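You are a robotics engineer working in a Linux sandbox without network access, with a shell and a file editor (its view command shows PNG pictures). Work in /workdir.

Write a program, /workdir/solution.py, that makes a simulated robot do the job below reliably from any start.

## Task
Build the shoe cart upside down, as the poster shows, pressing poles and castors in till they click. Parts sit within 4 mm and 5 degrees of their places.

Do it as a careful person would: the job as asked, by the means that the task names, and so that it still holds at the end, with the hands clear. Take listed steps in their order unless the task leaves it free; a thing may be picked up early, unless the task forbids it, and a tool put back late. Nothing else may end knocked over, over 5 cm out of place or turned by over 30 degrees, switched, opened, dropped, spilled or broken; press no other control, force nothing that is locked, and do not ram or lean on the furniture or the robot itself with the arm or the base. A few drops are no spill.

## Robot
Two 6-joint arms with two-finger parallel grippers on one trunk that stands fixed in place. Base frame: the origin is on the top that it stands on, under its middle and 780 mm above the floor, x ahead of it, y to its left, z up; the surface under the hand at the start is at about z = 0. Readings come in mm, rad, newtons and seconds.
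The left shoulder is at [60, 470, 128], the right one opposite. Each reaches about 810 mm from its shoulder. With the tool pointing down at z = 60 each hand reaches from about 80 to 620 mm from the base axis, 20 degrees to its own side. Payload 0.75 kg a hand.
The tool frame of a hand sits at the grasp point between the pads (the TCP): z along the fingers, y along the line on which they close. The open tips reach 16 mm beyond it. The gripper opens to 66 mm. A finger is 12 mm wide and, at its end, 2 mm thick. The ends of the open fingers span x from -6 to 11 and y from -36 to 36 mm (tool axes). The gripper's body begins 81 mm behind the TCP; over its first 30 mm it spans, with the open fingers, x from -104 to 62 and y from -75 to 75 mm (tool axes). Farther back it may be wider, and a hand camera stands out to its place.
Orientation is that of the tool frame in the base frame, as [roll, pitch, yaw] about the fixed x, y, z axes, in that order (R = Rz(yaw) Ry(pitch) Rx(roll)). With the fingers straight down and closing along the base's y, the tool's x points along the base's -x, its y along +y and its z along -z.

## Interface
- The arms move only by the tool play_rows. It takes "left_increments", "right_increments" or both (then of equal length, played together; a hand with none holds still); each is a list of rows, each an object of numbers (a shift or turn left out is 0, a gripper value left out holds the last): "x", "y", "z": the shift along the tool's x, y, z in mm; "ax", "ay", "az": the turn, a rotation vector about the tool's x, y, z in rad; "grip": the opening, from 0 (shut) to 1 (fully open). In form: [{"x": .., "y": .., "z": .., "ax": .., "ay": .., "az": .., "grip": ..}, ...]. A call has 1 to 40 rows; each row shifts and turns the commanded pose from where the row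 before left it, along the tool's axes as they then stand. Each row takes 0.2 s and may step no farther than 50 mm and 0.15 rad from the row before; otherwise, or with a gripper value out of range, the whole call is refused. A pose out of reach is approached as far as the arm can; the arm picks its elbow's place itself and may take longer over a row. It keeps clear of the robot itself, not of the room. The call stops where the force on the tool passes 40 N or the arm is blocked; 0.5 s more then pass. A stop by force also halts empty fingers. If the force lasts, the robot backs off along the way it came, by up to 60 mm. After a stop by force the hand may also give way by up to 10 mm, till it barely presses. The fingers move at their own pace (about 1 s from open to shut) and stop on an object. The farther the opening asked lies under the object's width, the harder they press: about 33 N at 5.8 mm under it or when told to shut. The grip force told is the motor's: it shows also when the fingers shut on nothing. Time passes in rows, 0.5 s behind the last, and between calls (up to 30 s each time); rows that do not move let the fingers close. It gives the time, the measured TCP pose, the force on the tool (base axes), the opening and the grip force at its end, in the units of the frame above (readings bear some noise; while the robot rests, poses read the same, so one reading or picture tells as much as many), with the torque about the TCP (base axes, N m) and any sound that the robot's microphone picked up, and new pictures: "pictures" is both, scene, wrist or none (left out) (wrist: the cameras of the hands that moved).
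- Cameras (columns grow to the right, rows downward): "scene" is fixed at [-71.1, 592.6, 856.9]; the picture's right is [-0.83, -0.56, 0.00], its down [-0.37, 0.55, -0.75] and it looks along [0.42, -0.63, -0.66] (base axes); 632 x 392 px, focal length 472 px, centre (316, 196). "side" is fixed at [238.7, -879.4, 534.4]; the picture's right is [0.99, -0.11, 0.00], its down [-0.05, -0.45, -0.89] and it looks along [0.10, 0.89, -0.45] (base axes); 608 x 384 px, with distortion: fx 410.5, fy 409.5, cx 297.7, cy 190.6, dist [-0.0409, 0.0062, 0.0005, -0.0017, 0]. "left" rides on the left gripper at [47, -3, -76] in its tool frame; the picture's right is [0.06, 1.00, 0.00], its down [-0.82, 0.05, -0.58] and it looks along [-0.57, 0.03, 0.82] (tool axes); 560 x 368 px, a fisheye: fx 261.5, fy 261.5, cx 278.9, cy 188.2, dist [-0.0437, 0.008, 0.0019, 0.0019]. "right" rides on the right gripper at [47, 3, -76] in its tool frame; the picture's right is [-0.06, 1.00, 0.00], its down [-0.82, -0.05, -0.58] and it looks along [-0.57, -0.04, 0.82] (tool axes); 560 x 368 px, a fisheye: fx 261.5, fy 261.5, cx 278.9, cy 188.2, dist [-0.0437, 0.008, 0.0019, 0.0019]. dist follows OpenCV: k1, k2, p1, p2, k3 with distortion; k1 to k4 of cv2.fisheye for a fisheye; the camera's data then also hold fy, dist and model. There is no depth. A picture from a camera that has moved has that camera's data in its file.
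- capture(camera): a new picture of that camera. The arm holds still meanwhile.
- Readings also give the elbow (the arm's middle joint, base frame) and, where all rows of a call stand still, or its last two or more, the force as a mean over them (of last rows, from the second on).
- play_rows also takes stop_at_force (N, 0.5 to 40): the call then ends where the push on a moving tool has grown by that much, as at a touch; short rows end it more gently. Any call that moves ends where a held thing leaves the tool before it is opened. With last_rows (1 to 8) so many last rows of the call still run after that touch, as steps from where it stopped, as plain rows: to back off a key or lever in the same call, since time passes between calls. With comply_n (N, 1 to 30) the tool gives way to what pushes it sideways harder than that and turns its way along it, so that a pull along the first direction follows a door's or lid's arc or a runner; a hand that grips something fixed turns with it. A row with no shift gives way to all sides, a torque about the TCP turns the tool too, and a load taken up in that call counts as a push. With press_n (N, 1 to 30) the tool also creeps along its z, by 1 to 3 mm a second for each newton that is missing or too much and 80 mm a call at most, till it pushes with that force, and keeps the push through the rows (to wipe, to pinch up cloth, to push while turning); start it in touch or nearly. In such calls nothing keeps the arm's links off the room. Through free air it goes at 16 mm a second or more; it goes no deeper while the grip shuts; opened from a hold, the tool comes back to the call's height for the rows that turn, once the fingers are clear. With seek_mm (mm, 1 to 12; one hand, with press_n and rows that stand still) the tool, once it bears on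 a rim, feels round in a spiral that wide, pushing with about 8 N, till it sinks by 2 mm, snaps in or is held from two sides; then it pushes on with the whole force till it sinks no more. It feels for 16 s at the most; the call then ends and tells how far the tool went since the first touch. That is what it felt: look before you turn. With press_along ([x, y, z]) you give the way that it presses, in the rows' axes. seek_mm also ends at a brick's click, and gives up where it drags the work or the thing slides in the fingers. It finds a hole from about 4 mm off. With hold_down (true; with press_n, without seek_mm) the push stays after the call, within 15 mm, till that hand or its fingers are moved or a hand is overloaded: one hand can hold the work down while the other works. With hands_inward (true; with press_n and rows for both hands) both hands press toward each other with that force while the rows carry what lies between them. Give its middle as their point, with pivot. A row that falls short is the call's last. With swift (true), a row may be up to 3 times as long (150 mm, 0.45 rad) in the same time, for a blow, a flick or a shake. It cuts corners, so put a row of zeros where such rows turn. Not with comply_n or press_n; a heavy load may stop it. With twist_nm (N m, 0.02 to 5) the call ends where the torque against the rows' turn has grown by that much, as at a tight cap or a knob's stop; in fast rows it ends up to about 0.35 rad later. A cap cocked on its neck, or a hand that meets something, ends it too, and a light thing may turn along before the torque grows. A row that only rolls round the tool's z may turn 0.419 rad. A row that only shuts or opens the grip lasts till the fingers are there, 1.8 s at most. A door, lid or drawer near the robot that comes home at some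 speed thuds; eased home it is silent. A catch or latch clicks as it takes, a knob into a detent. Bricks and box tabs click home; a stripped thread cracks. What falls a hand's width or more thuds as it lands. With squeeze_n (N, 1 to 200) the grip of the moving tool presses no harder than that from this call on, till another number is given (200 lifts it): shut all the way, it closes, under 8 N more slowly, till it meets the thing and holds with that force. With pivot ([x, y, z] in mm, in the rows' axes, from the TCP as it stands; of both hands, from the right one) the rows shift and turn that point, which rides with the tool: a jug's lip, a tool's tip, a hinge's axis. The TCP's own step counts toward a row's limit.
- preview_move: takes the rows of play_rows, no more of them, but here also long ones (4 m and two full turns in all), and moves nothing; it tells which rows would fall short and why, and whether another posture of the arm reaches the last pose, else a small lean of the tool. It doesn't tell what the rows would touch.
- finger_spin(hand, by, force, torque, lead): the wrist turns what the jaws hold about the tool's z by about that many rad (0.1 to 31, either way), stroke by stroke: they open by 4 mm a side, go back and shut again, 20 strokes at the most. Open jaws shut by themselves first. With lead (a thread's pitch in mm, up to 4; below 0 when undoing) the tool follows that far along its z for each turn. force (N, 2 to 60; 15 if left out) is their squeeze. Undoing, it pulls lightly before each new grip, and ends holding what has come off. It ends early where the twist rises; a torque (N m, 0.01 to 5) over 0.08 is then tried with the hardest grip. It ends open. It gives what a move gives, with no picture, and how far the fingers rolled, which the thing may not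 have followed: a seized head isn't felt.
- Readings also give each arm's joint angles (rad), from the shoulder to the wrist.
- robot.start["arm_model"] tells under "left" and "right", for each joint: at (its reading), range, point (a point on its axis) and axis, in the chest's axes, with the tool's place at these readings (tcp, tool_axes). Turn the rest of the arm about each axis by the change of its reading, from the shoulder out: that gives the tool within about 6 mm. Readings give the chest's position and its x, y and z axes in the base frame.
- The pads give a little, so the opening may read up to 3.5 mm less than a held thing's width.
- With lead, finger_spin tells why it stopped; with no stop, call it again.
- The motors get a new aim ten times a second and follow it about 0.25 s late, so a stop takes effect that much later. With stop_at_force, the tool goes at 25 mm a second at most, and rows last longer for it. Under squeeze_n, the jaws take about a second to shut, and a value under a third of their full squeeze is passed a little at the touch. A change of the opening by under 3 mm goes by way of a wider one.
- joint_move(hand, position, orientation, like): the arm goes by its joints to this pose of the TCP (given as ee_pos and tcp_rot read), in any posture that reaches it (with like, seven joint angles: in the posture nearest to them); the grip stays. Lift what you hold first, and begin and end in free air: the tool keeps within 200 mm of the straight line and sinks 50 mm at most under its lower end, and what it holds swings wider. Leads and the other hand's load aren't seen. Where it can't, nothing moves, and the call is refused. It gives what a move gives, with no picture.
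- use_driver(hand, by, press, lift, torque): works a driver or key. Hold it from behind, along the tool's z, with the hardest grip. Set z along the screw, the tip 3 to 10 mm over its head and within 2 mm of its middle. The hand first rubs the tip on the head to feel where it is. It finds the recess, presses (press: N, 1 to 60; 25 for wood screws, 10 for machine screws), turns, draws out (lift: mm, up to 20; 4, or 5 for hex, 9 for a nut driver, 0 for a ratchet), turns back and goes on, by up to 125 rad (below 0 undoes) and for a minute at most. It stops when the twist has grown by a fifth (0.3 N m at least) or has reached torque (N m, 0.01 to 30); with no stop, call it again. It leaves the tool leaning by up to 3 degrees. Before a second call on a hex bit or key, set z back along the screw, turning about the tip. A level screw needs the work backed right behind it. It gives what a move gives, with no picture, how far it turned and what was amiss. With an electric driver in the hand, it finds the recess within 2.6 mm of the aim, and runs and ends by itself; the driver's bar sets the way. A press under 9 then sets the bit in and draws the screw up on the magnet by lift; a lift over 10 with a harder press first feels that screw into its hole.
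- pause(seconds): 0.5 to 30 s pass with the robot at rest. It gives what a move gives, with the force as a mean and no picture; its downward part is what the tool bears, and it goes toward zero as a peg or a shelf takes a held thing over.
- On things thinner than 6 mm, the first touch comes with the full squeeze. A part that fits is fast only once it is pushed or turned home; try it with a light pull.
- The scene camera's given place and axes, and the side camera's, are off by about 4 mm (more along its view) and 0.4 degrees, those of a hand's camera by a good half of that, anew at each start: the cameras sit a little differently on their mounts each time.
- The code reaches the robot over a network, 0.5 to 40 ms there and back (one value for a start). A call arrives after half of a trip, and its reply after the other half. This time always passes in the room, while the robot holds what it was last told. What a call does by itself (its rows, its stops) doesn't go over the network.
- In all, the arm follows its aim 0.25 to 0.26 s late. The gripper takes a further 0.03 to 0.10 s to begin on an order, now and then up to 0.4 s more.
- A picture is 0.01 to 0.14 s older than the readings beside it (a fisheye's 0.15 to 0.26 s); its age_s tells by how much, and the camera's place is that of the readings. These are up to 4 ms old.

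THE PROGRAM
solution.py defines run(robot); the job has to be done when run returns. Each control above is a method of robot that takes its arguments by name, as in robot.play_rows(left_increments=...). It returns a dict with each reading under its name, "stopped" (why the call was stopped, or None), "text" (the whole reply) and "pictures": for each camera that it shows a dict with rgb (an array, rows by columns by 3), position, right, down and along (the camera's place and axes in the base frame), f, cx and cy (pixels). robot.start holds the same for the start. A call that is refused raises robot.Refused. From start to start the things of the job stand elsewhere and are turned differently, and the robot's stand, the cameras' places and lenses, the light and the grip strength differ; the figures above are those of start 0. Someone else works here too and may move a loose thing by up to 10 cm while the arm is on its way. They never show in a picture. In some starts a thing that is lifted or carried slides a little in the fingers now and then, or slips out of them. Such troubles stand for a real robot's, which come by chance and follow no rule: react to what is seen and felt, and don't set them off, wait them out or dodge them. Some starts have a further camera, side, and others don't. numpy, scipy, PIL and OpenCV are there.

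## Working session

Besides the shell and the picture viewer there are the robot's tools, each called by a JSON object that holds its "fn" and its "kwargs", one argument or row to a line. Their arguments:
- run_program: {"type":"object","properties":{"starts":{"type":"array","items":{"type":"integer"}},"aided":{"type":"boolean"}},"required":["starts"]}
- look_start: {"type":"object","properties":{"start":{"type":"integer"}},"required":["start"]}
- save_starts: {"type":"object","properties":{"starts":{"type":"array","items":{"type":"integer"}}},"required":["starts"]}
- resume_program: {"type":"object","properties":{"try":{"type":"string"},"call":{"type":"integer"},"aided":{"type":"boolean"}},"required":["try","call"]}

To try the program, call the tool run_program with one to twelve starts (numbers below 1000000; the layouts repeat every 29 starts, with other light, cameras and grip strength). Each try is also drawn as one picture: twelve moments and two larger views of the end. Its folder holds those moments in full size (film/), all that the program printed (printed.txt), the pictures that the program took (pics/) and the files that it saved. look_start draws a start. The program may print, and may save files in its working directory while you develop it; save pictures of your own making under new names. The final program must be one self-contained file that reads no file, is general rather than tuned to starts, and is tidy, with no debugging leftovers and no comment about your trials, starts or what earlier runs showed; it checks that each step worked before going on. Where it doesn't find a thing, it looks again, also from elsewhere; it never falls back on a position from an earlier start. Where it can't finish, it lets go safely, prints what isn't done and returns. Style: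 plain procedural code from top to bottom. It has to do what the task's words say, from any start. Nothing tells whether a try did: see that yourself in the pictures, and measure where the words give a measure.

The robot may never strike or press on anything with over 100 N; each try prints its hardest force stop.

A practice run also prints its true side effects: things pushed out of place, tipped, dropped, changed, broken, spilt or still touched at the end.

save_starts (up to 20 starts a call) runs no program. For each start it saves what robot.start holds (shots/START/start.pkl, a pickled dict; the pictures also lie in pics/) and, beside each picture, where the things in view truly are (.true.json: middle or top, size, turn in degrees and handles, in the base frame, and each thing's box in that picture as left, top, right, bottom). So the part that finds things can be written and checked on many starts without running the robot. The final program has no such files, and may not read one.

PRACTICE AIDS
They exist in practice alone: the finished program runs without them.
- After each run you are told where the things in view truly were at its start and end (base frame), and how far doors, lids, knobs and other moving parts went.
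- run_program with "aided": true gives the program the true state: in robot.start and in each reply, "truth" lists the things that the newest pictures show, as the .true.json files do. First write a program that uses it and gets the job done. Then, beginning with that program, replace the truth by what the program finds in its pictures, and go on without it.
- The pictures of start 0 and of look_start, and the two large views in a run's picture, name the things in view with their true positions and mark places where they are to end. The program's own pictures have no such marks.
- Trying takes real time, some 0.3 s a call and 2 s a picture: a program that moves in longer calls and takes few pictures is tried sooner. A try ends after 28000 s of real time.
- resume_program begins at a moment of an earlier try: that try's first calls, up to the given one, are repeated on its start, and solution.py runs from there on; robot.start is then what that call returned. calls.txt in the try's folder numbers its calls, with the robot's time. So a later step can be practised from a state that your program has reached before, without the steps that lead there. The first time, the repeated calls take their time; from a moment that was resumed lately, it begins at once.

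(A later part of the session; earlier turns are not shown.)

View /workdir/v/m0.png

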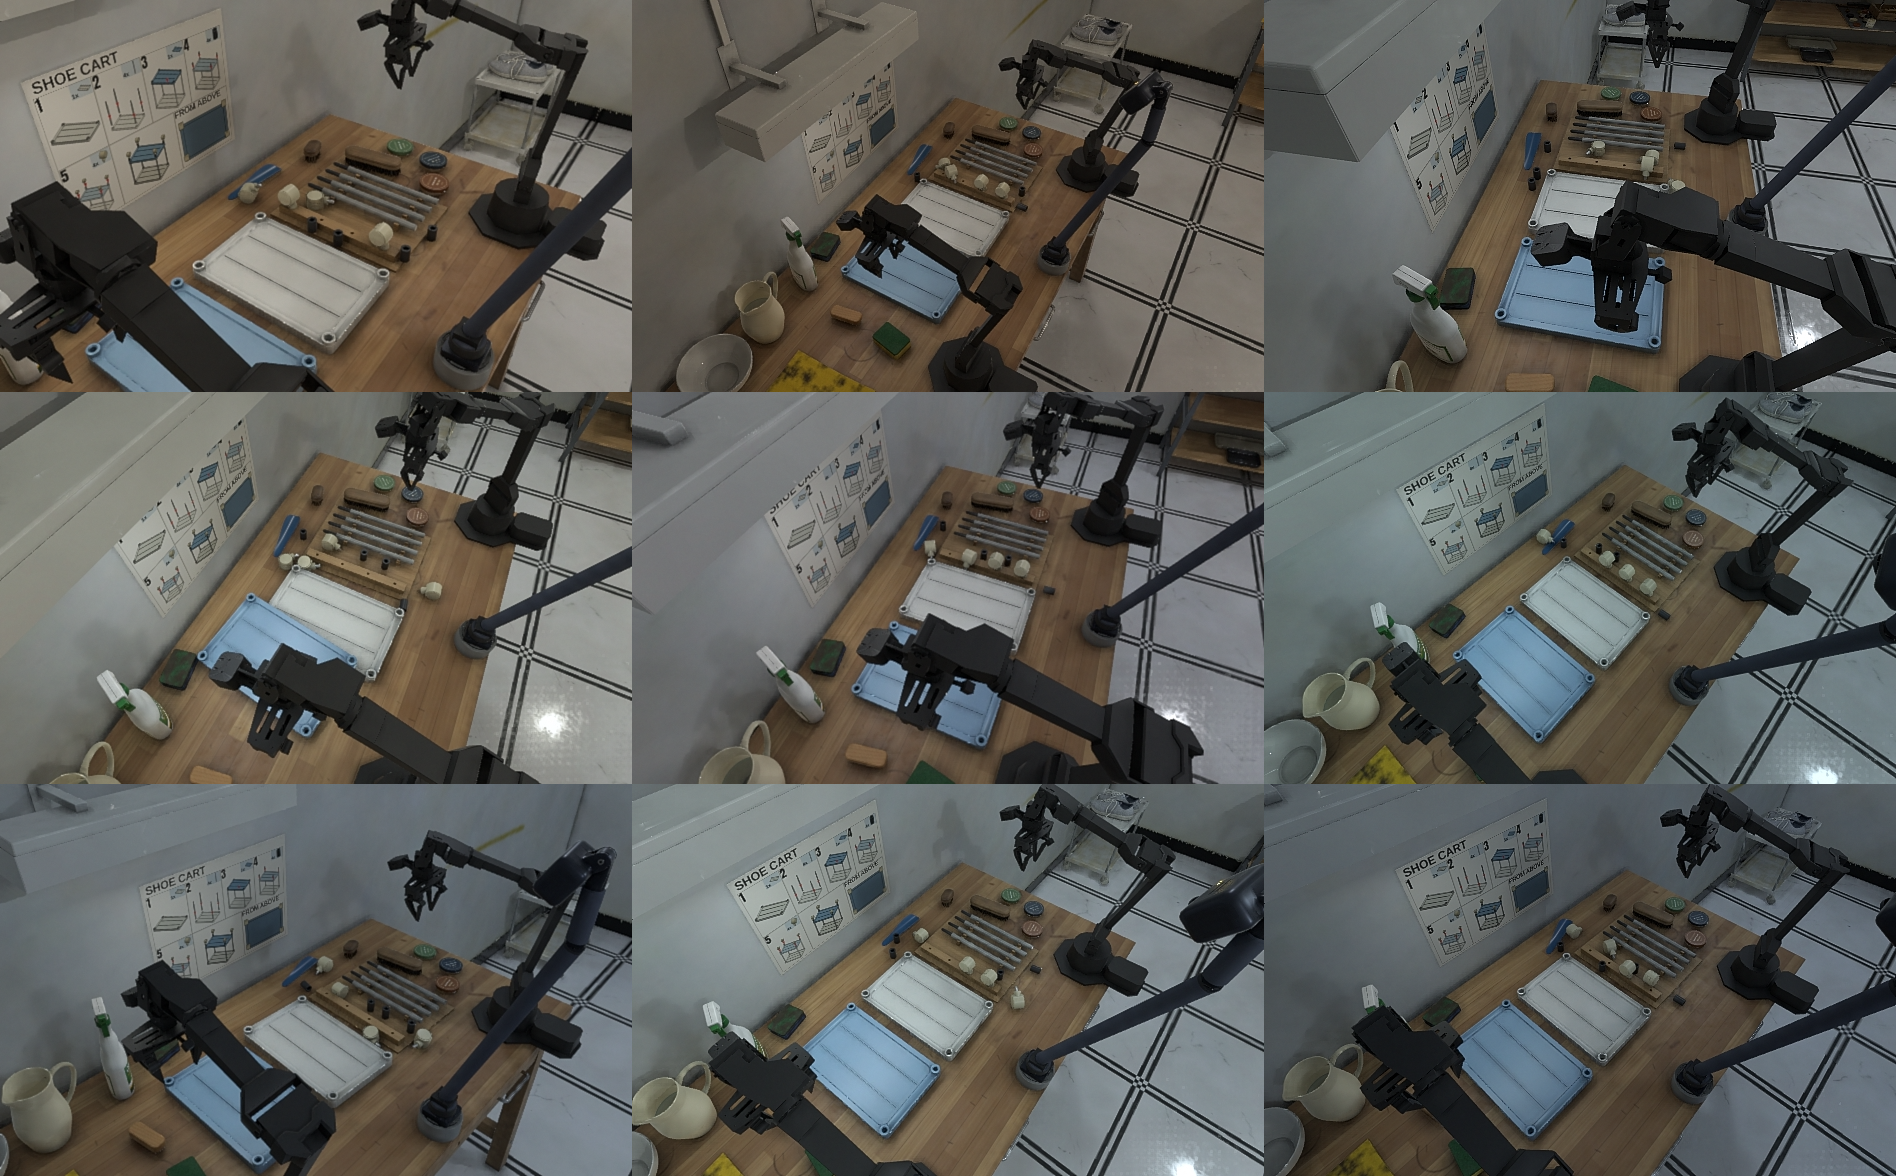

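```bash
cd /workdir; cat > tab.py <<'E'
import json,glob,sys,pickle
def things(s):
    T={}
    for f in glob.glob(f'shots/{s}/pics/*.true.json'):
        for t in json.load(open(f))['things']:
            T[(t['name'],tuple(t['centre']))]=t
    return sorted(T.values(),key=lambda t:(t['name'],t['centre']))
if __name__=='__main__':
  for s in range(0,30):
    T=things(s)
    d=pickle.load(open(f'shots/{s}/start.pkl','rb'))
    print('==',s,list(d['pictures']), d['chest position'], d['arm_model']['left']['point'][1])
    for nm in ['white cart shelf','blue cart shelf','cart pole','castor sleeve','castor']:
        print('  ',nm[:8].ljust(8),' | '.join('%d,%d,%d y%d t%d'%(*t['centre'],t['yaw'],t['tilt']) for t in T if t['name']==nm))
E
python3 tab.py
```

```text
== 0 ['scene', 'right', 'left', 'side'] [0.2, -0.1, 128.0] [60.0, 470.0, 0.0]
   white ca 385,5,17 y0 t0
   blue car 385,270,17 y0 t0
   cart pol 385,-393,28 y-90 t90 | 385,-353,28 y-90 t90 | 385,-313,28 y-90 t90 | 385,-273,28 y-90 t90
   castor s 177,-271,11 y90 t90 | 315,-223,25 y162 t0 | 576,-291,11 y171 t90 | 597,-322,11 y113 t90
   castor   189,-200,21 y178 t86 | 269,-173,35 y-90 t4 | 442,-174,33 y19 t45 | 591,-206,8 y172 t52
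== 1 ['scene', 'right', 'left', 'side'] [0.1, 0.2, 128.1] [60.0, 470.0, 0.0]
   white ca 385,5,17 y0 t0
   blue car 385,270,17 y0 t0
   cart pol 385,-393,28 y-90 t90 | 385,-353,28 y-90 t90 | 385,-313,28 y-90 t90 | 385,-273,28 y-90 t90
   castor s 197,-290,17 y43 t0 | 212,-184,25 y-11 t0 | 361,-143,25 y178 t0 | 437,-147,25 y-90 t0
   castor   269,-173,35 y-90 t4 | 463,-232,26 y45 t90 | 524,-173,35 y-90 t4 | 626,-169,31 y-69 t119
== 2 ['scene', 'right', 'left', 'side'] [0.0, -0.1, 127.8] [60.0, 470.0, 0.0]
   white ca 385,5,17 y0 t0
   blue car 385,270,17 y0 t0
   cart pol 385,-393,28 y-90 t90 | 385,-353,28 y-90 t90 | 385,-313,28 y-90 t90 | 385,-273,28 y-90 t90
   castor s 188,-175,11 y87 t90 | 218,-233,25 y-59 t0 | 291,-218,25 y12 t0 | 593,-117,17 y-81 t0
   castor   269,-173,35 y-90 t4 | 354,-173,35 y-90 t4 | 468,-166,33 y-126 t45 | 543,-204,16 y129 t52
== 3 ['scene', 'right', 'left', 'side'] [-0.0, 0.0, 128.0] [60.0, 470.0, 0.0]
   white ca 385,5,17 y0 t0
   blue car 385,270,17 y0 t0
   cart pol 385,-393,28 y-90 t90 | 385,-353,28 y-90 t90 | 385,-313,28 y-90 t90 | 385,-273,28 y-90 t90
   castor s 176,-322,11 y-87 t90 | 598,-230,17 y-1 t0 | 598,-99,17 y-9 t0 | 600,-51,17 y-133 t0
   castor   186,-132,18 y118 t90 | 275,-159,28 y180 t18 | 281,-218,16 y86 t52 | 445,-221,26 y49 t90
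== 4 ['scene', 'right', 'left', 'side'] [-0.2, 0.0, 128.0] [60.0, 470.0, 0.0]
   white ca 382,113,17 y-2 t0
   blue car 455,290,31 y-9 t7
   cart pol 385,-294,28 y-90 t90 | 385,-254,28 y-90 t90 | 385,-214,28 y-90 t90 | 385,-174,28 y-90 t90
   castor s 210,-25,11 y-170 t90 | 308,-133,25 y55 t0 | 381,-136,25 y38 t0 | 594,-137,17 y-150 t0
   castor   164,-99,8 y99 t52 | 480,-133,16 y-89 t52 | 512,-39,26 y90 t97 | 576,-30,18 y52 t90
== 5 ['scene', 'right', 'left', 'side'] [0.1, 0.1, 128.1] [60.0, 470.0, 0.0]
   white ca 385,55,17 y0 t0
   blue car 385,320,17 y0 t0
   cart pol 382,-325,28 y-90 t90 | 382,-285,28 y-90 t90 | 382,-245,28 y-90 t90 | 383,-205,28 y-90 t90
   castor s 169,-91,11 y-87 t90 | 322,-151,25 y-106 t0 | 404,-145,25 y167 t0 | 590,-235,17 y74 t0
   castor   268,-104,35 y-90 t4 | 353,-105,35 y-90 t4 | 439,-92,28 y170 t18 | 578,-97,8 y-150 t52
== 6 ['scene', 'right', 'left', 'side'] [-0.1, 0.0, 128.1] [60.0, 470.0, 0.0]
   white ca 385,5,17 y0 t0
   blue car 385,270,17 y0 t0
   cart pol 385,-393,28 y-90 t90 | 385,-353,28 y-90 t90 | 385,-313,28 y-90 t90 | 385,-273,28 y-90 t90
   castor s 181,-150,11 y92 t90 | 434,-223,25 y89 t0 | 504,-212,25 y80 t0 | 620,-152,17 y-41 t0
   castor   269,-173,35 y-90 t4 | 354,-173,35 y-90 t4 | 439,-173,35 y-90 t4 | 673,-128,11 y-74 t59
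== 7 ['scene', 'right', 'left', 'side'] [0.1, -0.1, 128.0] [60.0, 470.0, 0.0]
   white ca 384,15,17 y-3 t0
   blue car 385,270,17 y0 t0
   cart pol 379,-385,28 y-92 t90 | 381,-345,28 y-92 t90 | 382,-305,28 y-92 t90 | 383,-265,28 y-92 t90
   castor s 238,-222,25 y-158 t0 | 328,-222,25 y122 t0 | 380,-218,25 y109 t0 | 601,-169,11 y76 t90
   castor   194,-184,23 y-2 t92 | 276,-116,22 y88 t88 | 490,-221,16 y-2 t52 | 628,-269,8 y178 t52
== 8 ['scene', 'right', 'left', 'side'] [0.1, -0.1, 128.0] [60.0, 470.0, 0.0]
   white ca 385,5,17 y0 t0
   blue car 385,270,17 y0 t0
   cart pol 384,-387,28 y-90 t90 | 384,-347,28 y-90 t90 | 384,-307,28 y-90 t90 | 384,-267,28 y-90 t90
   castor s 177,-324,11 y-80 t90 | 256,-220,25 y-90 t0 | 606,-77,17 y173 t0 | 644,-138,17 y-14 t0
   castor   172,-183,31 y45 t119 | 268,-167,35 y-90 t4 | 353,-167,35 y-90 t4 | 595,-198,8 y91 t52
== 9 ['scene', 'right', 'left', 'side'] [-0.0, 0.1, 128.0] [60.0, 470.0, 0.0]
   white ca 385,5,17 y0 t0
   blue car 385,270,17 y0 t0
   cart pol 385,-393,28 y-90 t90 | 385,-353,28 y-90 t90 | 385,-313,28 y-90 t90 | 385,-273,28 y-90 t90
   castor s 174,-214,11 y91 t90 | 350,-215,25 y0 t0 | 436,-147,25 y-115 t0 | 608,-123,17 y-9 t0
   castor   277,-207,26 y-3 t24 | 354,-173,35 y-90 t4 | 458,-223,16 y-115 t52 | 620,-223,8 y-11 t52
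== 10 ['scene', 'right', 'left', 'side'] [-0.1, 0.1, 128.1] [60.0, 470.0, 0.0]
   white ca 335,5,17 y0 t0
   blue car 335,270,17 y0 t0
   cart pol 335,-393,28 y-90 t90 | 335,-353,28 y-90 t90 | 335,-313,28 y-90 t90 | 335,-273,28 y-90 t90
   castor s 131,-179,11 y89 t90 | 148,-265,17 y-9 t0 | 251,-226,25 y-14 t0 | 538,-233,17 y177 t0
   castor   304,-173,35 y-90 t4 | 389,-173,35 y-90 t4 | 403,-234,16 y91 t52 | 456,-154,28 y121 t18
== 11 ['scene', 'right', 'left', 'side'] [-0.0, -0.0, 127.9] [60.0, 470.0, 0.0]
   white ca 385,10,17 y0 t0
   blue car 385,270,17 y0 t0
   cart pol 385,-393,28 y-90 t90 | 385,-353,28 y-90 t90 | 385,-313,28 y-90 t90 | 385,-273,28 y-90 t90
   castor s 181,-222,11 y-94 t90 | 183,-246,11 y83 t90 | 186,-157,11 y-90 t90 | 577,-218,17 y129 t0
   castor   269,-173,35 y-90 t4 | 354,-173,35 y-90 t4 | 425,-137,25 y-90 t97 | 524,-173,35 y-90 t4
== 12 ['scene', 'right', 'left', 'side'] [-0.0, 0.2, 128.1] [60.0, 470.0, 0.0]
   white ca 385,8,21 y0 t2
   blue car 385,270,17 y0 t0
   cart pol 337,-245,28 y-86 t90 | 340,-285,28 y-86 t90 | 342,-325,28 y-86 t90 | 345,-364,28 y-86 t90
   castor s 245,-214,25 y92 t0 | 377,-195,25 y-86 t0 | 424,-186,25 y77 t0 | 548,-220,11 y-93 t90
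   castor   216,-152,35 y-87 t4 | 301,-147,35 y-87 t4 | 544,-182,18 y148 t90 | 602,-154,8 y-9 t52
== 13 ['scene', 'right', 'left', 'side'] [-0.0, 0.1, 128.0] [60.0, 470.0, 0.0]
   white ca 335,8,17 y1 t0
   blue car 335,270,17 y0 t0
   cart pol 335,-393,28 y-90 t90 | 335,-353,28 y-90 t90 | 335,-313,28 y-90 t90 | 335,-273,28 y-90 t90
   castor s 292,-226,25 y-90 t0 | 423,-232,25 y-150 t0 | 523,-232,17 y147 t0 | 549,-52,17 y37 t0
   castor   145,-207,8 y151 t52 | 219,-173,35 y-90 t5 | 385,-139,26 y-90 t98 | 553,-191,8 y-101 t52
== 14 ['scene', 'right', 'left', 'side'] [-0.1, -0.1, 128.1] [60.0, 470.0, 0.0]
   white ca 385,5,17 y0 t0
   blue car 385,270,17 y0 t0
   cart pol 385,-393,28 y-90 t90 | 385,-353,28 y-90 t90 | 385,-313,28 y-90 t90 | 385,-273,28 y-90 t90
   castor s 295,-221,25 y52 t0 | 342,-226,25 y-90 t0 | 597,-185,17 y-141 t0 | 599,-90,17 y-167 t0
   castor   269,-173,35 y-90 t4 | 396,-197,25 y164 t78 | 511,-214,16 y-83 t52 | 570,-253,10 y-5 t48
== 15 ['scene', 'right', 'left', 'side'] [-0.0, -0.1, 128.0] [60.0, 470.0, 0.0]
   white ca 385,10,17 y0 t0
   blue car 385,270,17 y0 t0
   cart pol 380,-387,28 y-91 t90 | 381,-347,28 y-91 t90 | 381,-307,28 y-91 t90 | 381,-267,28 y-91 t90
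   castor s 173,-170,11 y89 t90 | 302,-226,25 y79 t0 | 321,-135,25 y54 t0 | 440,-227,25 y-14 t0
   castor   267,-166,35 y-91 t4 | 377,-139,26 y91 t70 | 522,-168,35 y-91 t4 | 589,-200,8 y-43 t52
== 16 ['scene', 'right', 'left', 'side'] [-0.0, 0.0, 128.0] [60.0, 470.0, 0.0]
   white ca 385,9,17 y-1 t0
   blue car 385,270,17 y0 t0
   cart pol 396,-382,28 y-90 t90 | 396,-342,28 y-90 t90 | 396,-302,28 y-90 t90 | 396,-262,28 y-90 t90
   castor s 188,-305,11 y-84 t90 | 195,-172,11 y-89 t90 | 198,-106,11 y52 t90 | 618,-249,17 y-88 t0
   castor   275,-146,28 y165 t18 | 277,-212,16 y113 t52 | 359,-148,28 y-1 t86 | 600,-153,8 y-34 t52
== 17 ['scene', 'right', 'left', 'side'] [-0.1, 0.2, 128.1] [60.0, 470.0, 0.0]
   white ca 335,55,17 y0 t0
   blue car 343,319,17 y0 t0
   cart pol 335,-343,28 y-90 t90 | 335,-303,28 y-90 t90 | 335,-263,28 y-90 t90 | 335,-223,28 y-90 t90
   castor s 432,-187,25 y-2 t0 | 501,-97,25 y138 t0 | 534,-150,11 y-89 t90 | 555,-127,17 y76 t0
   castor   146,-134,23 y0 t90 | 304,-123,35 y-90 t5 | 425,-109,28 y-170 t18 | 576,-64,8 y-1 t51
== 18 ['scene', 'right', 'left', 'side'] [0.1, -0.1, 127.9] [60.0, 470.0, 0.0]
   white ca 385,55,17 y0 t0
   blue car 385,320,17 y0 t0
   cart pol 384,-263,28 y-90 t90 | 385,-343,28 y-90 t90 | 385,-303,28 y-90 t90 | 385,-223,28 y-90 t90
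   castor s 181,-236,11 y94 t90 | 195,-98,17 y-26 t0 | 575,-153,17 y32 t0 | 592,-82,17 y117 t0
   castor   208,-165,13 y-142 t40 | 354,-123,35 y-90 t4 | 574,-241,12 y118 t41 | 599,-6,8 y5 t52
== 19 ['scene', 'right', 'left', 'side'] [-0.1, -0.1, 128.0] [60.0, 470.0, 0.0]
   white ca 385,5,17 y0 t0
   blue car 385,270,17 y0 t0
   cart pol 385,-393,28 y-90 t90 | 385,-353,28 y-90 t90 | 385,-313,28 y-90 t90 | 385,-273,28 y-90 t90
   castor s 197,-235,17 y41 t0 | 298,-219,25 y30 t0 | 504,-237,25 y110 t0 | 572,-256,17 y-6 t0
   castor   246,-219,16 y-173 t52 | 354,-173,35 y-90 t4 | 426,-224,26 y50 t90 | 666,-189,11 y-63 t58
== 20 ['scene', 'right', 'left', 'side'] [0.0, -0.0, 128.0] [60.0, 470.0, 0.0]
   white ca 385,5,17 y0 t0
   blue car 385,270,17 y0 t0
   cart pol 385,-393,28 y-90 t90 | 385,-353,28 y-90 t90 | 385,-313,28 y-90 t90 | 385,-273,28 y-90 t90
   castor s 257,-226,25 y-90 t0 | 439,-201,25 y7 t0 | 498,-213,25 y-17 t0 | 581,-153,17 y-149 t0
   castor   188,-198,8 y131 t52 | 269,-173,35 y-90 t4 | 337,-222,16 y170 t52 | 628,-240,8 y178 t52
== 21 ['scene', 'right', 'left', 'side'] [0.0, 0.1, 128.0] [60.0, 470.0, 0.0]
   white ca 385,110,17 y-4 t0
   blue car 435,293,38 y-16 t7
   cart pol 371,-205,28 y-89 t90 | 371,-165,28 y-89 t90 | 372,-245,28 y-89 t90 | 373,-285,28 y-89 t90
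   castor s 202,-124,25 y-34 t0 | 377,-128,25 y-121 t0 | 487,-120,25 y130 t0 | 591,84,17 y-2 t0
   castor   206,-32,25 y91 t100 | 339,-66,35 y-89 t4 | 451,-47,28 y-166 t18 | 598,-72,18 y112 t90
== 22 ['scene', 'right', 'left', 'side'] [0.2, -0.1, 128.0] [60.0, 470.0, 0.0]
   white ca 349,19,21 y1 t2
   blue car 335,270,17 y0 t0
   cart pol 320,-355,28 y-93 t90 | 322,-315,28 y-93 t90 | 324,-275,28 y-93 t90 | 326,-235,28 y-93 t90
   castor s 127,-181,11 y90 t90 | 249,-186,25 y-51 t0 | 455,-194,25 y-93 t0 | 570,-65,17 y82 t0
   castor   216,-130,35 y-92 t7 | 300,-134,35 y-93 t5 | 386,-123,28 y-158 t18 | 546,-154,18 y76 t90
== 23 ['scene', 'right', 'left', 'side'] [-0.0, -0.2, 128.1] [60.0, 470.0, 0.0]
   white ca 385,5,17 y0 t0
   blue car 385,270,17 y0 t0
   cart pol 382,-256,28 y-87 t90 | 384,-296,28 y-87 t90 | 385,-336,28 y-87 t90 | 387,-376,28 y-87 t90
   castor s 179,-316,11 y86 t90 | 248,-226,25 y-154 t0 | 319,-211,25 y-101 t0 | 596,-176,17 y-157 t0
   castor   165,-145,18 y-70 t90 | 346,-157,35 y-87 t4 | 378,-212,16 y90 t52 | 540,-198,16 y-125 t53
== 24 ['scene', 'right', 'left', 'side'] [0.1, 0.2, 128.0] [60.0, 470.0, 0.0]
   white ca 385,63,17 y0 t0
   blue car 385,320,17 y0 t0
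   cart pol 385,-343,28 y-90 t90 | 385,-303,28 y-90 t90 | 385,-263,28 y-90 t90 | 385,-223,28 y-90 t90
   castor s 176,-120,11 y84 t90 | 575,-176,17 y20 t0 | 597,-216,11 y-91 t90 | 600,-280,11 y104 t90
   castor   288,-107,28 y-180 t18 | 377,-173,16 y85 t52 | 393,-86,25 y90 t97 | 467,-171,26 y30 t90
== 25 ['scene', 'right', 'left', 'side'] [0.1, 0.0, 128.1] [60.0, 470.0, 0.0]
   white ca 385,55,17 y0 t0
   blue car 385,320,17 y0 t0
   cart pol 385,-343,28 y-90 t90 | 385,-303,28 y-90 t90 | 385,-263,28 y-90 t90 | 385,-223,28 y-90 t90
   castor s 152,-89,11 y103 t90 | 389,-170,25 y-151 t0 | 441,-164,25 y156 t0 | 581,-242,17 y-86 t0
   castor   188,-152,18 y-100 t90 | 490,-190,26 y-13 t90 | 586,-181,8 y-15 t52 | 724,-127,44 y-108 t178
== 26 ['scene', 'right', 'left', 'side'] [0.1, 0.1, 127.9] [60.0, 470.0, 0.0]
   white ca 333,73,17 y-1 t0
   blue car 347,319,17 y-2 t0
   cart pol 335,-343,28 y-90 t90 | 335,-303,28 y-90 t90 | 335,-263,28 y-90 t90 | 335,-223,28 y-90 t90
   castor s 498,-174,25 y93 t0 | 544,-246,11 y85 t90 | 545,-100,17 y150 t0 | 554,-137,17 y-67 t0
   castor   163,-91,12 y2 t62 | 304,-78,23 y-90 t95 | 420,-178,16 y-116 t52 | 454,-72,18 y-157 t90
== 27 ['scene', 'right', 'left', 'side'] [0.1, -0.0, 128.0] [60.0, 470.0, 0.0]
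   white ca 385,6,17 y0 t0
   blue car 385,270,17 y0 t0
   cart pol 385,-393,28 y-90 t90 | 385,-353,28 y-90 t90 | 385,-313,28 y-90 t90 | 385,-273,28 y-90 t90
   castor s 400,-221,25 y-44 t0 | 488,-223,25 y25 t0 | 577,-131,11 y145 t90 | 582,-310,11 y-105 t90
   castor   157,-299,18 y-108 t90 | 269,-173,35 y-90 t4 | 439,-173,35 y-90 t4 | 596,-209,8 y172 t52
== 28 ['scene', 'right', 'left', 'side'] [-0.1, 0.1, 128.1] [60.0, 470.0, 0.0]
   white ca 385,7,17 y-1 t0
   blue car 385,270,17 y0 t0
   cart pol 384,-394,28 y-90 t90 | 384,-354,28 y-90 t90 | 385,-314,28 y-90 t90 | 385,-274,28 y-90 t90
   castor s 178,-302,11 y94 t90 | 186,-236,11 y91 t90 | 219,-123,11 y180 t90 | 310,-219,25 y-71 t0
   castor   270,-173,35 y-90 t4 | 355,-174,35 y-90 t4 | 440,-174,35 y-90 t4 | 587,-186,18 y-120 t90
== 29 ['scene', 'right', 'left', 'side'] [-0.0, -0.0, 127.9] [60.0, 470.0, 0.0]
   white ca 385,5,17 y0 t0
   blue car 385,270,17 y0 t0
   cart pol 385,-393,28 y-90 t90 | 385,-353,28 y-90 t90 | 385,-313,28 y-90 t90 | 385,-273,28 y-90 t90
   castor s 177,-271,11 y90 t90 | 315,-223,25 y162 t0 | 576,-292,11 y171 t90 | 597,-322,11 y113 t90
   castor   189,-200,21 y178 t86 | 269,-173,35 y-90 t4 | 442,-174,33 y19 t45 | 591,-206,8 y172 t52
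```

```bash
cd /workdir
cat > solution.py <<'E'
import numpy as np, os, sys, pickle
from scipy.spatial.transform import Rotation as Rot
def pose(r,h):
    return np.array(r[h+'_ee_pos'],float), Rot.from_euler('xyz',r[h+'_tcp_rot']).as_matrix()
def rows_to(p0,R0,p1,R1,step=40,astep=0.12):
    w=Rot.from_matrix(R0.T@R1).as_rotvec()
    n=int(max(1,np.ceil(np.linalg.norm(p1-p0)/step),np.ceil(np.linalg.norm(w)/astep)))
    rows=[];R=R0
    for i in range(n):
        d=R.T@(p1-p0)/n
        rows.append(dict(x=d[0],y=d[1],z=d[2],ax=w[0]/n,ay=w[1]/n,az=w[2]/n))
        R=R@Rot.from_rotvec(w/n).as_matrix()
    return [{k:float(v) for k,v in r.items()} for r in rows]
DOWN=np.diag([-1.,1,-1])
def run(robot):
    print(os.getcwd(), sys.path, os.listdir('.'), os.path.exists('/workdir/tab.py'))
    print([a for a in dir(robot) if not a.startswith('_')])
    r=robot.start
    print(r.keys())
    cmd={h:pose(r,h) for h in ('left','right')}
    def go(h,p,R,pic='none'):
        p=np.array(p,float)
        rows=rows_to(*cmd[h],p,R)
        r=robot.play_rows(**{h+'_increments':rows},pictures=pic)
        cmd[h]=(p,R)
        q,Q=pose(r,h)
        print(h,'to',p,'err',np.round(q-p,1),np.round(np.degrees(Rot.from_matrix(Q@R.T).as_rotvec()),2),'F',r[h+'_wrist_force'],r['stopped'],r['time_s'])
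        return r
    Ry=lambda a:Rot.from_euler('y',a,degrees=True).as_matrix()
    Rz=lambda a:Rot.from_euler('z',a,degrees=True).as_matrix()
    r=go('right',[300,-250,200],DOWN,'wrist')
    print(r['text']); print(r.keys()); print(r.get('truth'))
    for i in range(3):
        r=go('right',[300,-250,200],DOWN)
    r=go('right',[300,-215,90],DOWN,'wrist')
    r=go('right',[260,-175,90],DOWN,'wrist')
    r=go('right',[180,-235,75],DOWN,'wrist')
    r=go('right',[420,-175,95],DOWN,'wrist')
    r=go('right',[500,-300,80],DOWN,'wrist')
    r=go('right',[560,-300,60],DOWN,'wrist')
    r=go('right',[560,-210,80],DOWN,'wrist')
    r=go('right',[520,-90,80],DOWN,'wrist')
    r=go('right',[300,0,250],DOWN,'both')
    r=go('left',[200,370,80],DOWN,'wrist')
    r=go('left',[520,370,80],DOWN,'wrist')
    r=go('left',[400,200,300],DOWN)
    r=go('left',[560,100,330],Ry(-55)@DOWN,'wrist')
    r=go('left',[560,-50,330],Ry(-55)@DOWN,'both')
E
```

```text
(no output)
```

{"fn": "run_program", "kwargs": {
  "starts": [0],
  "aided": true
}}

```text
start 0: the program ran to its end; ended at 26 s after 18 calls; force stops 0; side effects: none; picture: runs/003_start0/film.png
truly, at the start (base frame, mm): white cart shelf middle [385.0, 5.0, 17.0], turned 0.0 degrees; blue cart shelf middle [385.0, 270.0, 17.0], turned 0.0 degrees; castor sleeve middle [315.0, -223.0, 25.0], turned 162.0 degrees; castor sleeve middle [177.0, -271.0, 11.0], turned 90.0 degrees; castor sleeve middle [597.0, -322.0, 11.0], turned 113.0 degrees; castor sleeve middle [576.0, -291.0, 11.0], turned 171.0 degrees; cart pole middle [385.0, -273.0, 28.0], turned -90.0 degrees; castor middle [269.0, -173.0, 35.0], turned -90.0 degrees; cart pole middle [385.0, -313.0, 28.0], turned -90.0 degrees;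 castor middle [189.0, -200.0, 21.0], turned 178.0 degrees; cart pole middle [385.0, -353.0, 28.0], turned -90.0 degrees; castor middle [591.0, -206.0, 8.0], turned 172.0 degrees; cart pole middle [385.0, -393.0, 28.0], turned -90.0 degrees; castor middle [442.0, -174.0, 33.0], turned 19.0 degrees; lid of the brown polish middle [280.0, -480.0, 16.0], turned -80.0 degrees; sponge middle [290.0, 500.0, 16.0]
truly, at the end (base frame, mm): white cart shelf middle [385.0, 5.0, 17.0], turned 0.0 degrees; blue cart shelf middle [385.0, 270.0, 17.0], turned 0.0 degrees; castor sleeve middle [314.0, -221.0, 25.0], turned 162.0 degrees; castor sleeve middle [177.0, -271.0, 11.0], turned 90.0 degrees; castor sleeve middle [597.0, -322.0, 11.0], turned 113.0 degrees; castor sleeve middle [576.0, -291.0, 11.0], turned 171.0 degrees; cart pole middle [384.0, -271.0, 28.0], turned -90.0 degrees; castor middle [258.0, -158.0, 35.0], turned -9.0 degrees; cart pole middle [384.0, -311.0, 28.0], turned -90.0 degrees; castor middle [187.0, -200.0, 21.0], turned 180.0 degrees; cart pole middle [384.0, -351.0, 28.0], turned -90.0 degrees; castor middle [591.0, -206.0, 8.0], turned 172.0 degrees; cart pole middle [383.0, -391.0, 28.0], turned -90.0 degrees; castor middle [442.0, -173.0, 33.0], turned 19.0 degrees; first cart wheel pair middle [259.0, -156.0, 59.0], turned to 77.8 degrees (shut 0.0, open 360.0); fourth cart wheel pair middle [436.0, -157.0, 50.0], turned to -1.2 degrees (shut 0.0, open 360.0)
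truly, parts that move: first cart wheel pair turns from 0 (shut) to 360 (open) degrees: -0 at the start, -0 to 77.8 on the way, 77.8 at the end; second cart wheel pair turns from 0 (shut) to 360 (open) degrees: 0.8 at the start, 0.8 to 0.8 on the way, 0.8 at the end; fourth cart wheel pair turns from 0 (shut) to 360 (open) degrees: -1.2 at the start, -1.2 to -1.2 on the way, -1.2 at the end; third cart wheel pair turns from 0 (shut) to 360 (open) degrees: 44 at the start, 44 to 44 on the way, 44 at the end
-90.0, 'tilt': 90, 'foot_top_z': [20.0, 36.0]}, {'name': 'castor', 'centre': [591.0, -206.0, 8.0], 'size': [35.0, 46.0, 47.0], 'yaw': 172.0, 'tilt': 52, 'foot_top_z': [-24.0, 40.0]}, {'name': 'cart pole', 'centre': [385.0, -393.0, 28.0], 'size': [16.0, 16.0, 308.0], 'yaw': -90.0, 'tilt': 90, 'foot_top_z': [20.0, 36.0]}, {'name': 'castor', 'centre': [442.0, -174.0, 33.0], 'size': [35.0, 46.0, 47.0], 'yaw': 19.0, 'tilt': 45, 'foot_top_z': [1.0, 66.0]}, {'name': 'first cart wheel pair', 'centre': [271.0, -173.0, 59.0], 'moves': 'turns', 'axis': [0.0, -1.0, 0.0], 'pivot': [271.0, -173.0, 59.0], 'now': -0.0, 'shut_open': [0.0, 360.0]}, {'name': 'second cart wheel pair', 'centre': [194.0, -223.0, 22.0], 'moves': 'turns', 'axis': [-0.24, 0.01, 0.97], 'pivot': [194.0, -223.0, 22.0], 'now': 0.8, 'shut_open': [0.0, 360.0]}]
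right to [ 300. -250.  200.] err [ 1.1 -0.5  4.9] [-0.09 -0.52 -0.32] F [-0.3, -1.3, 1.6] None 2.5
right to [ 300. -250.  200.] err [ 1.  -0.5  4.7] [-0.09 -0.52 -0.32] F [-0.4, -0.3, 2.7] None 3.2
right to [ 300. -250.  200.] err [ 1.  -0.6  4.5] [-0.21 -0.52 -0.32] F [0.2, -0.7, 1.2] None 4.0
right to [ 300. -215.   90.] err [ 4.2 -0.6  5.2] [-0.09 -0.52 -0.32] F [0.3, -0.1, 1.2] None 5.1
right to [ 260. -175.   90.] err [ 6.3 -7.9  1.4] [-0.73 -0.91 -0.9 ] F [0.9, -7.8, 3.8] None 6.2
right to [ 180. -235.   75.] err [ 4.6 -1.3 -5.5] [-1.47 -0.17 -0.09] F [1.8, 3.5, -0.4] None 7.3
right to [ 420. -175.   95.] err [-3.1 -1.2 -0.7] [-0.61 -0.4   0.02] F [-3.1, -3.7, 0.3] None 9.3
right to [ 500. -300.   80.] err [-1.6  0.9  2. ] [-0.38 -0.17 -0.03] F [-5.3, -3.1, -1.6] None 10.6
right to [ 560. -300.   60.] err [-0.9  1.9  0.1] [-0.38 -0.11 -0.03] F [-6.8, -1.1, -0.5] None 11.6
right to [ 560. -210.   80.] err [ 0.3 -2.  -1.2] [-0.44 -0.    0.02] F [-7.0, -4.0, -1.0] None 12.7
right to [520. -90.  80.] err [ 10.7 -31.6  -0.2] [-0.44 -0.11  0.02] F [-2.7, -2.1, 0.6] None 14.3
right to [300.   0. 250.] err [ 11.2 -30.5  -4.9] [-1.18 -0.    0.09] F [-2.4, -6.1, -2.5] None 16.5
left to [200. 370.  80.] err [ 3.7 -0.2  4.8] [-0.09 -0.8  -0.09] F [0.3, 0.7, 2.1] None 18.6
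left to [520. 370.  80.] err [-4.6 -2.9 -1. ] [ 0.38 -0.12 -0.21] F [-5.1, 0.6, -0.5] None 20.8
left to [400. 200. 300.] err [-0.8  1.5 -3.4] [ 0.38 -0.17 -0.32] F [-5.0, 4.4, -4.5] None 22.9
left to [560. 100. 330.] err [-3.3  1.1 -3.1] [ 0.7   1.08 -0.11] F [-5.7, 6.1, -3.8] None 25.1
left to [560. -50. 330.] err [ -0.5 127.2  -5.3] [ 0.98  0.39 -0.02] F [-2.5, 4.1, -0.7] None 26.0
```

```bash
cd /workdir; ls -R runs/003_start0 | head -80; cut -c1-1200 runs/003_start0/printed.txt | head -32; cat runs/003_start0/calls.txt | cut -c1-200
```

```text
runs/003_start0:
calls.txt
film
film.png
pics
printed.txt
solution.py

runs/003_start0/film:
00_0s.png
01_5s.png
02_5s.png
03_11s.png
04_11s.png
05_16s.png
06_16s.png
07_23s.png
08_23s.png
09_26s.png
10_26s.png
11_26s.png

runs/003_start0/pics:
000_left.json
000_left.png
000_right.json
000_right.png
000_scene.json
000_scene.png
000_side.json
000_side.png
001_right.json
001_right.png
005_right.json
005_right.png
007_right.json
007_right.png
008_right.json
008_right.png
009_right.json
009_right.png
010_right.json
010_right.png
012_right.json
012_right.png
013_right.json
013_right.png
014_right.json
014_right.png
015_right.json
015_right.png
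015_scene.json
015_scene.png
016_left.json
016_left.png
017_left.json
017_left.png
020_left.json
020_left.png
021_left.json
021_left.png
021_scene.json
021_scene.png
['Refused', 'start']
dict_keys(['stopped', 'text', 'time_s', 'left_ee_pos', 'left_tcp_rot', 'left_wrist_force', 'left_wrist_torque', 'left_finger_gap', 'left_grasp_force', 'left_joint angles', 'left_elbow', 'right_ee_pos', 'right_tcp_rot', 'right_wrist_force', 'right_wrist_torque', 'right_finger_gap', 'right_grasp_force', 'right_joint angles', 'right_elbow', 'chest position', 'chest axes', 'truth', 'pictures', 'arm_model'])
right to [ 300. -250.  200.] err [ 1.7 -1.3  5.6] [-0.09 -0.52 -0.38] F [0.6, 0.9, 1.4] None 1.8
time_s: 1.8
left_ee_pos: [300.4, 470.3, 326.0]
left_tcp_rot: [-3.14, -0.007, 3.14]
left_wrist_force: [-0.3, 0.9, 0.4]
left_wrist_torque: [0.04, 0.02, 0.0]
left_finger_gap: 66.0
left_grasp_force: 0.0
left_joint angles: [-0.002, -0.337, 0.0, 1.585, 0.002, 1.901, -0.005]
left_elbow: [17.0, 468.2, 432.8]
right_ee_pos: [301.7, -251.3, 205.6]
right_tcp_rot: [-3.14, 0.009, 3.135]
right_wrist_force: [0.6, 0.9, 1.4]
right_wrist_torque: [-0.03, 0.08, 0.03]
right_finger_gap: 66.0
right_grasp_force: 0.1
right_joint angles: [0.74, -0.112, 0.0, 1.773, -0.007, 1.473, 0.745]
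right_elbow: [76.3, -453.4, 430.8]
right joints allow a turn about the tool's z of: [2.269, -3.665]
chest position: [0.2, -0.1, 128.0]
chest axes: [[1.0, 0.0, 0.0], [0.0, 1.0, 0.0], [0.0, 0.0, 1.0]]
dict_keys(['stopped', 'text', 'time_s', 'left_ee_pos', 'left_tcp_rot', 'left_wrist_force', 'left_wrist_torque', 'left_finger_gap', 'left_grasp_force', 'left_joint angles', 'left_elbow', 'right_ee_pos', 'right_tcp_rot', 'right_wrist_force', 'right_wrist_torque', 'right_finger_gap', 'right_grasp_force', 'right_joint angles', 'right_elbow', "right joints allow a turn about the tool's z of", 'chest position', 'chest axes', 'truth', 'pictures'])
[{'name': 'white cart shelf', 'centre': [385.0, 5.0, 17.0], 'size': [360.0, 230.0, 34.0], 'yaw': 0.0, 'tilt': 0, 'foot_top_z': [0.0, 34.0]}, {'name': 'blue cart shelf', 'centre': [385.0, 270.0, 17.0], 'size': [360.0, 230.0, 34.0], 'yaw': 0.0, 'tilt': 0, 'foot_top_z': [0.0, 34.0]}, {'name': 'castor sleeve', 'centre': [315.0, -223.0, 25.0], 'size': [23.0, 22.0, 34.0], 'yaw': 162.0, 'tilt': 0, 'foot_top_z': [8.0, 42.0]}, {'name': 'castor sleeve', 'centre': [177.0, -271.0, 11.0], 'size': [23.0, 22.0, 34.0], 'yaw': 90.0, 'tilt': 90, 'foot_top_z': [-3.0, 25.0]}, {'name': 'castor sleeve', 'centre': [597.0, -322.0, 11.0], 'size': [23.0, 22.0, 34.0], 'yaw': 113.0, 'tilt': 90, 'foot_top_z': [-5.0, 27.0]}, {'name': 'castor sleeve', 'centre': [576.0, -291.0, 11.0], 'size': [23.0, 22.0, 34.0], 'yaw': 171.0, 'tilt': 90, 'foot_top_z': [-3.0, 25.0]}, {'name': 'cart pole', 'centre': [385.0, -273.0, 28.0], 'size': [16.0, 16.0, 308.0], 'yaw': -90.0, 'tilt': 90, 'foot_top_z': [20.0, 36.0]}, {'name': 'castor', 'centre': [269.0, -173.0, 35.0], 'size': [35.0, 46.0, 47.0], 'yaw': -90.0, 'tilt': 4, 'foot_top_z': [10.0, 61.0]}, {'name': 'cart pole', 'centre': [385.0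, -313.0, 28.0], 'size': [16.0, 16.0, 308.
right to [ 300. -250.  200.] err [ 1.1 -0.5  4.9] [-0.09 -0.52 -0.32] F [-0.3, -1.3, 1.6] None 2.5
right to [ 300. -250.  200.] err [ 1.  -0.5  4.7] [-0.09 -0.52 -0.32] F [-0.4, -0.3, 2.7] None 3.2
right to [ 300. -250.  200.] err [ 1.  -0.6  4.5] [-0.21 -0.52 -0.32] F [0.2, -0.7, 1.2] None 4.0
right to [ 300. -215.   90.] err [ 4.2 -0.6  5.2] [-0.09 -0.52 -0.32] F [0.3, -0.1, 1.2] None 5.1
right to [ 260. -175.   90.] err [ 6.3 -7.9  1.4] [-0.73 -0.91 -0.9 ] F [0.9, -7.8, 3.8] None 6.2
right to [ 180. -235.   75.] err [ 4.6 -1.3 -5.5] [-1.47 -0.17 -0.09] F [1.8, 3.5, -0.4] None 7.3
1 1.8 s play_rows
2 2.5 s play_rows
3 3.2 s play_rows
4 4.0 s play_rows
5 5.1 s play_rows
6 6.2 s play_rows
7 7.3 s play_rows
8 9.3 s play_rows
9 10.6 s play_rows
10 11.6 s play_rows
11 12.7 s play_rows
12 14.3 s play_rows
13 16.5 s play_rows
14 18.6 s play_rows
15 20.8 s play_rows
16 22.9 s play_rows
17 25.1 s play_rows
18 26.0 s play_rows
```

View /workdir/runs/003_start0/film.png

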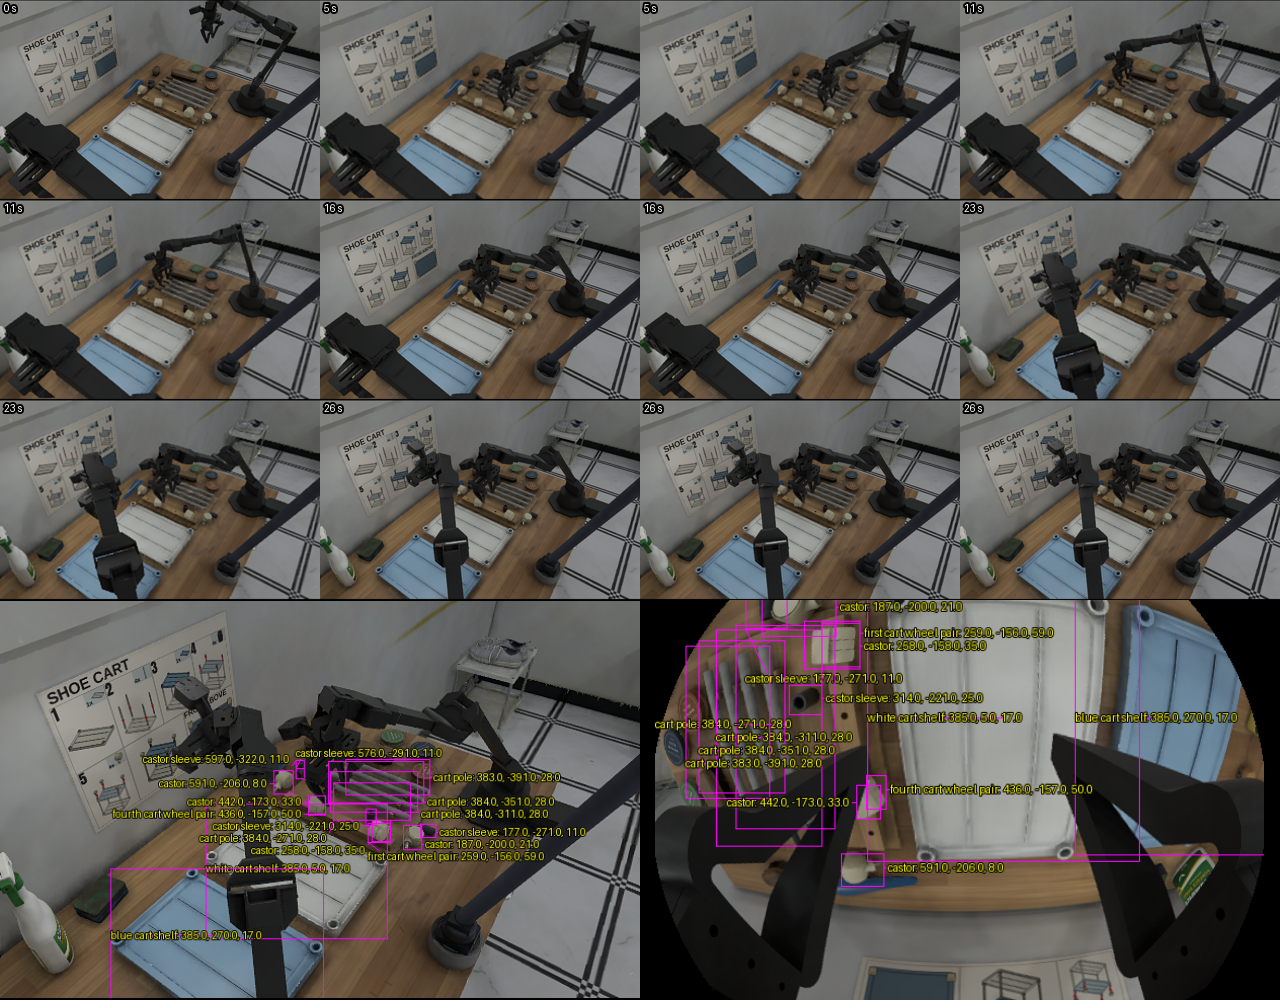

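```bash
cd /workdir; cat > mont.py <<'E'
import sys
from PIL import Image, ImageDraw
import numpy as np
def mont(files,out,cols=2,scale=1.0,crop=None,gamma=0.7):
    ims=[]
    for f in files:
        im=Image.open(f).convert('RGB')
        if crop: im=im.crop(crop)
        a=(np.asarray(im)/255.)**gamma
        im=Image.fromarray((a*255).astype('uint8'))
        im=im.resize((int(im.width*scale),int(im.height*scale)),Image.BICUBIC)
        ImageDraw.Draw(im).text((3,3),f.split('/')[-1],fill=(255,255,0))
        ims.append(im)
    w=max(i.width for i in ims);h=max(i.height for i in ims)
    M=Image.new('RGB',(w*cols,h*((len(ims)+cols-1)//cols)))
    for i,im in enumerate(ims): M.paste(im,((i%cols)*w,(i//cols)*h))
    M.save(out)
if __name__=='__main__':
    import argparse
    p=argparse.ArgumentParser();p.add_argument('files',nargs='+');p.add_argument('-o',default='v/a.png');p.add_argument('-c',type=int,default=2);p.add_argument('-s',type=float,default=1);p.add_argument('--crop',default=None);p.add_argument('-g',type=float,default=0.7)
    a=p.parse_args(); mont(a.files,a.o,a.c,a.s,tuple(map(int,a.crop.split(','))) if a.crop else None,a.g)
E
P=runs/003_start0/pics; python3 mont.py $P/005_right.png $P/008_right.png $P/009_right.png $P/010_right.png $P/012_right.png $P/013_right.png -s 1.6; python3 mont.py $P/014_right.png $P/016_left.png $P/017_left.png $P/020_left.png -s 1.6 -o v/b.png
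```

```text
(no output)
```

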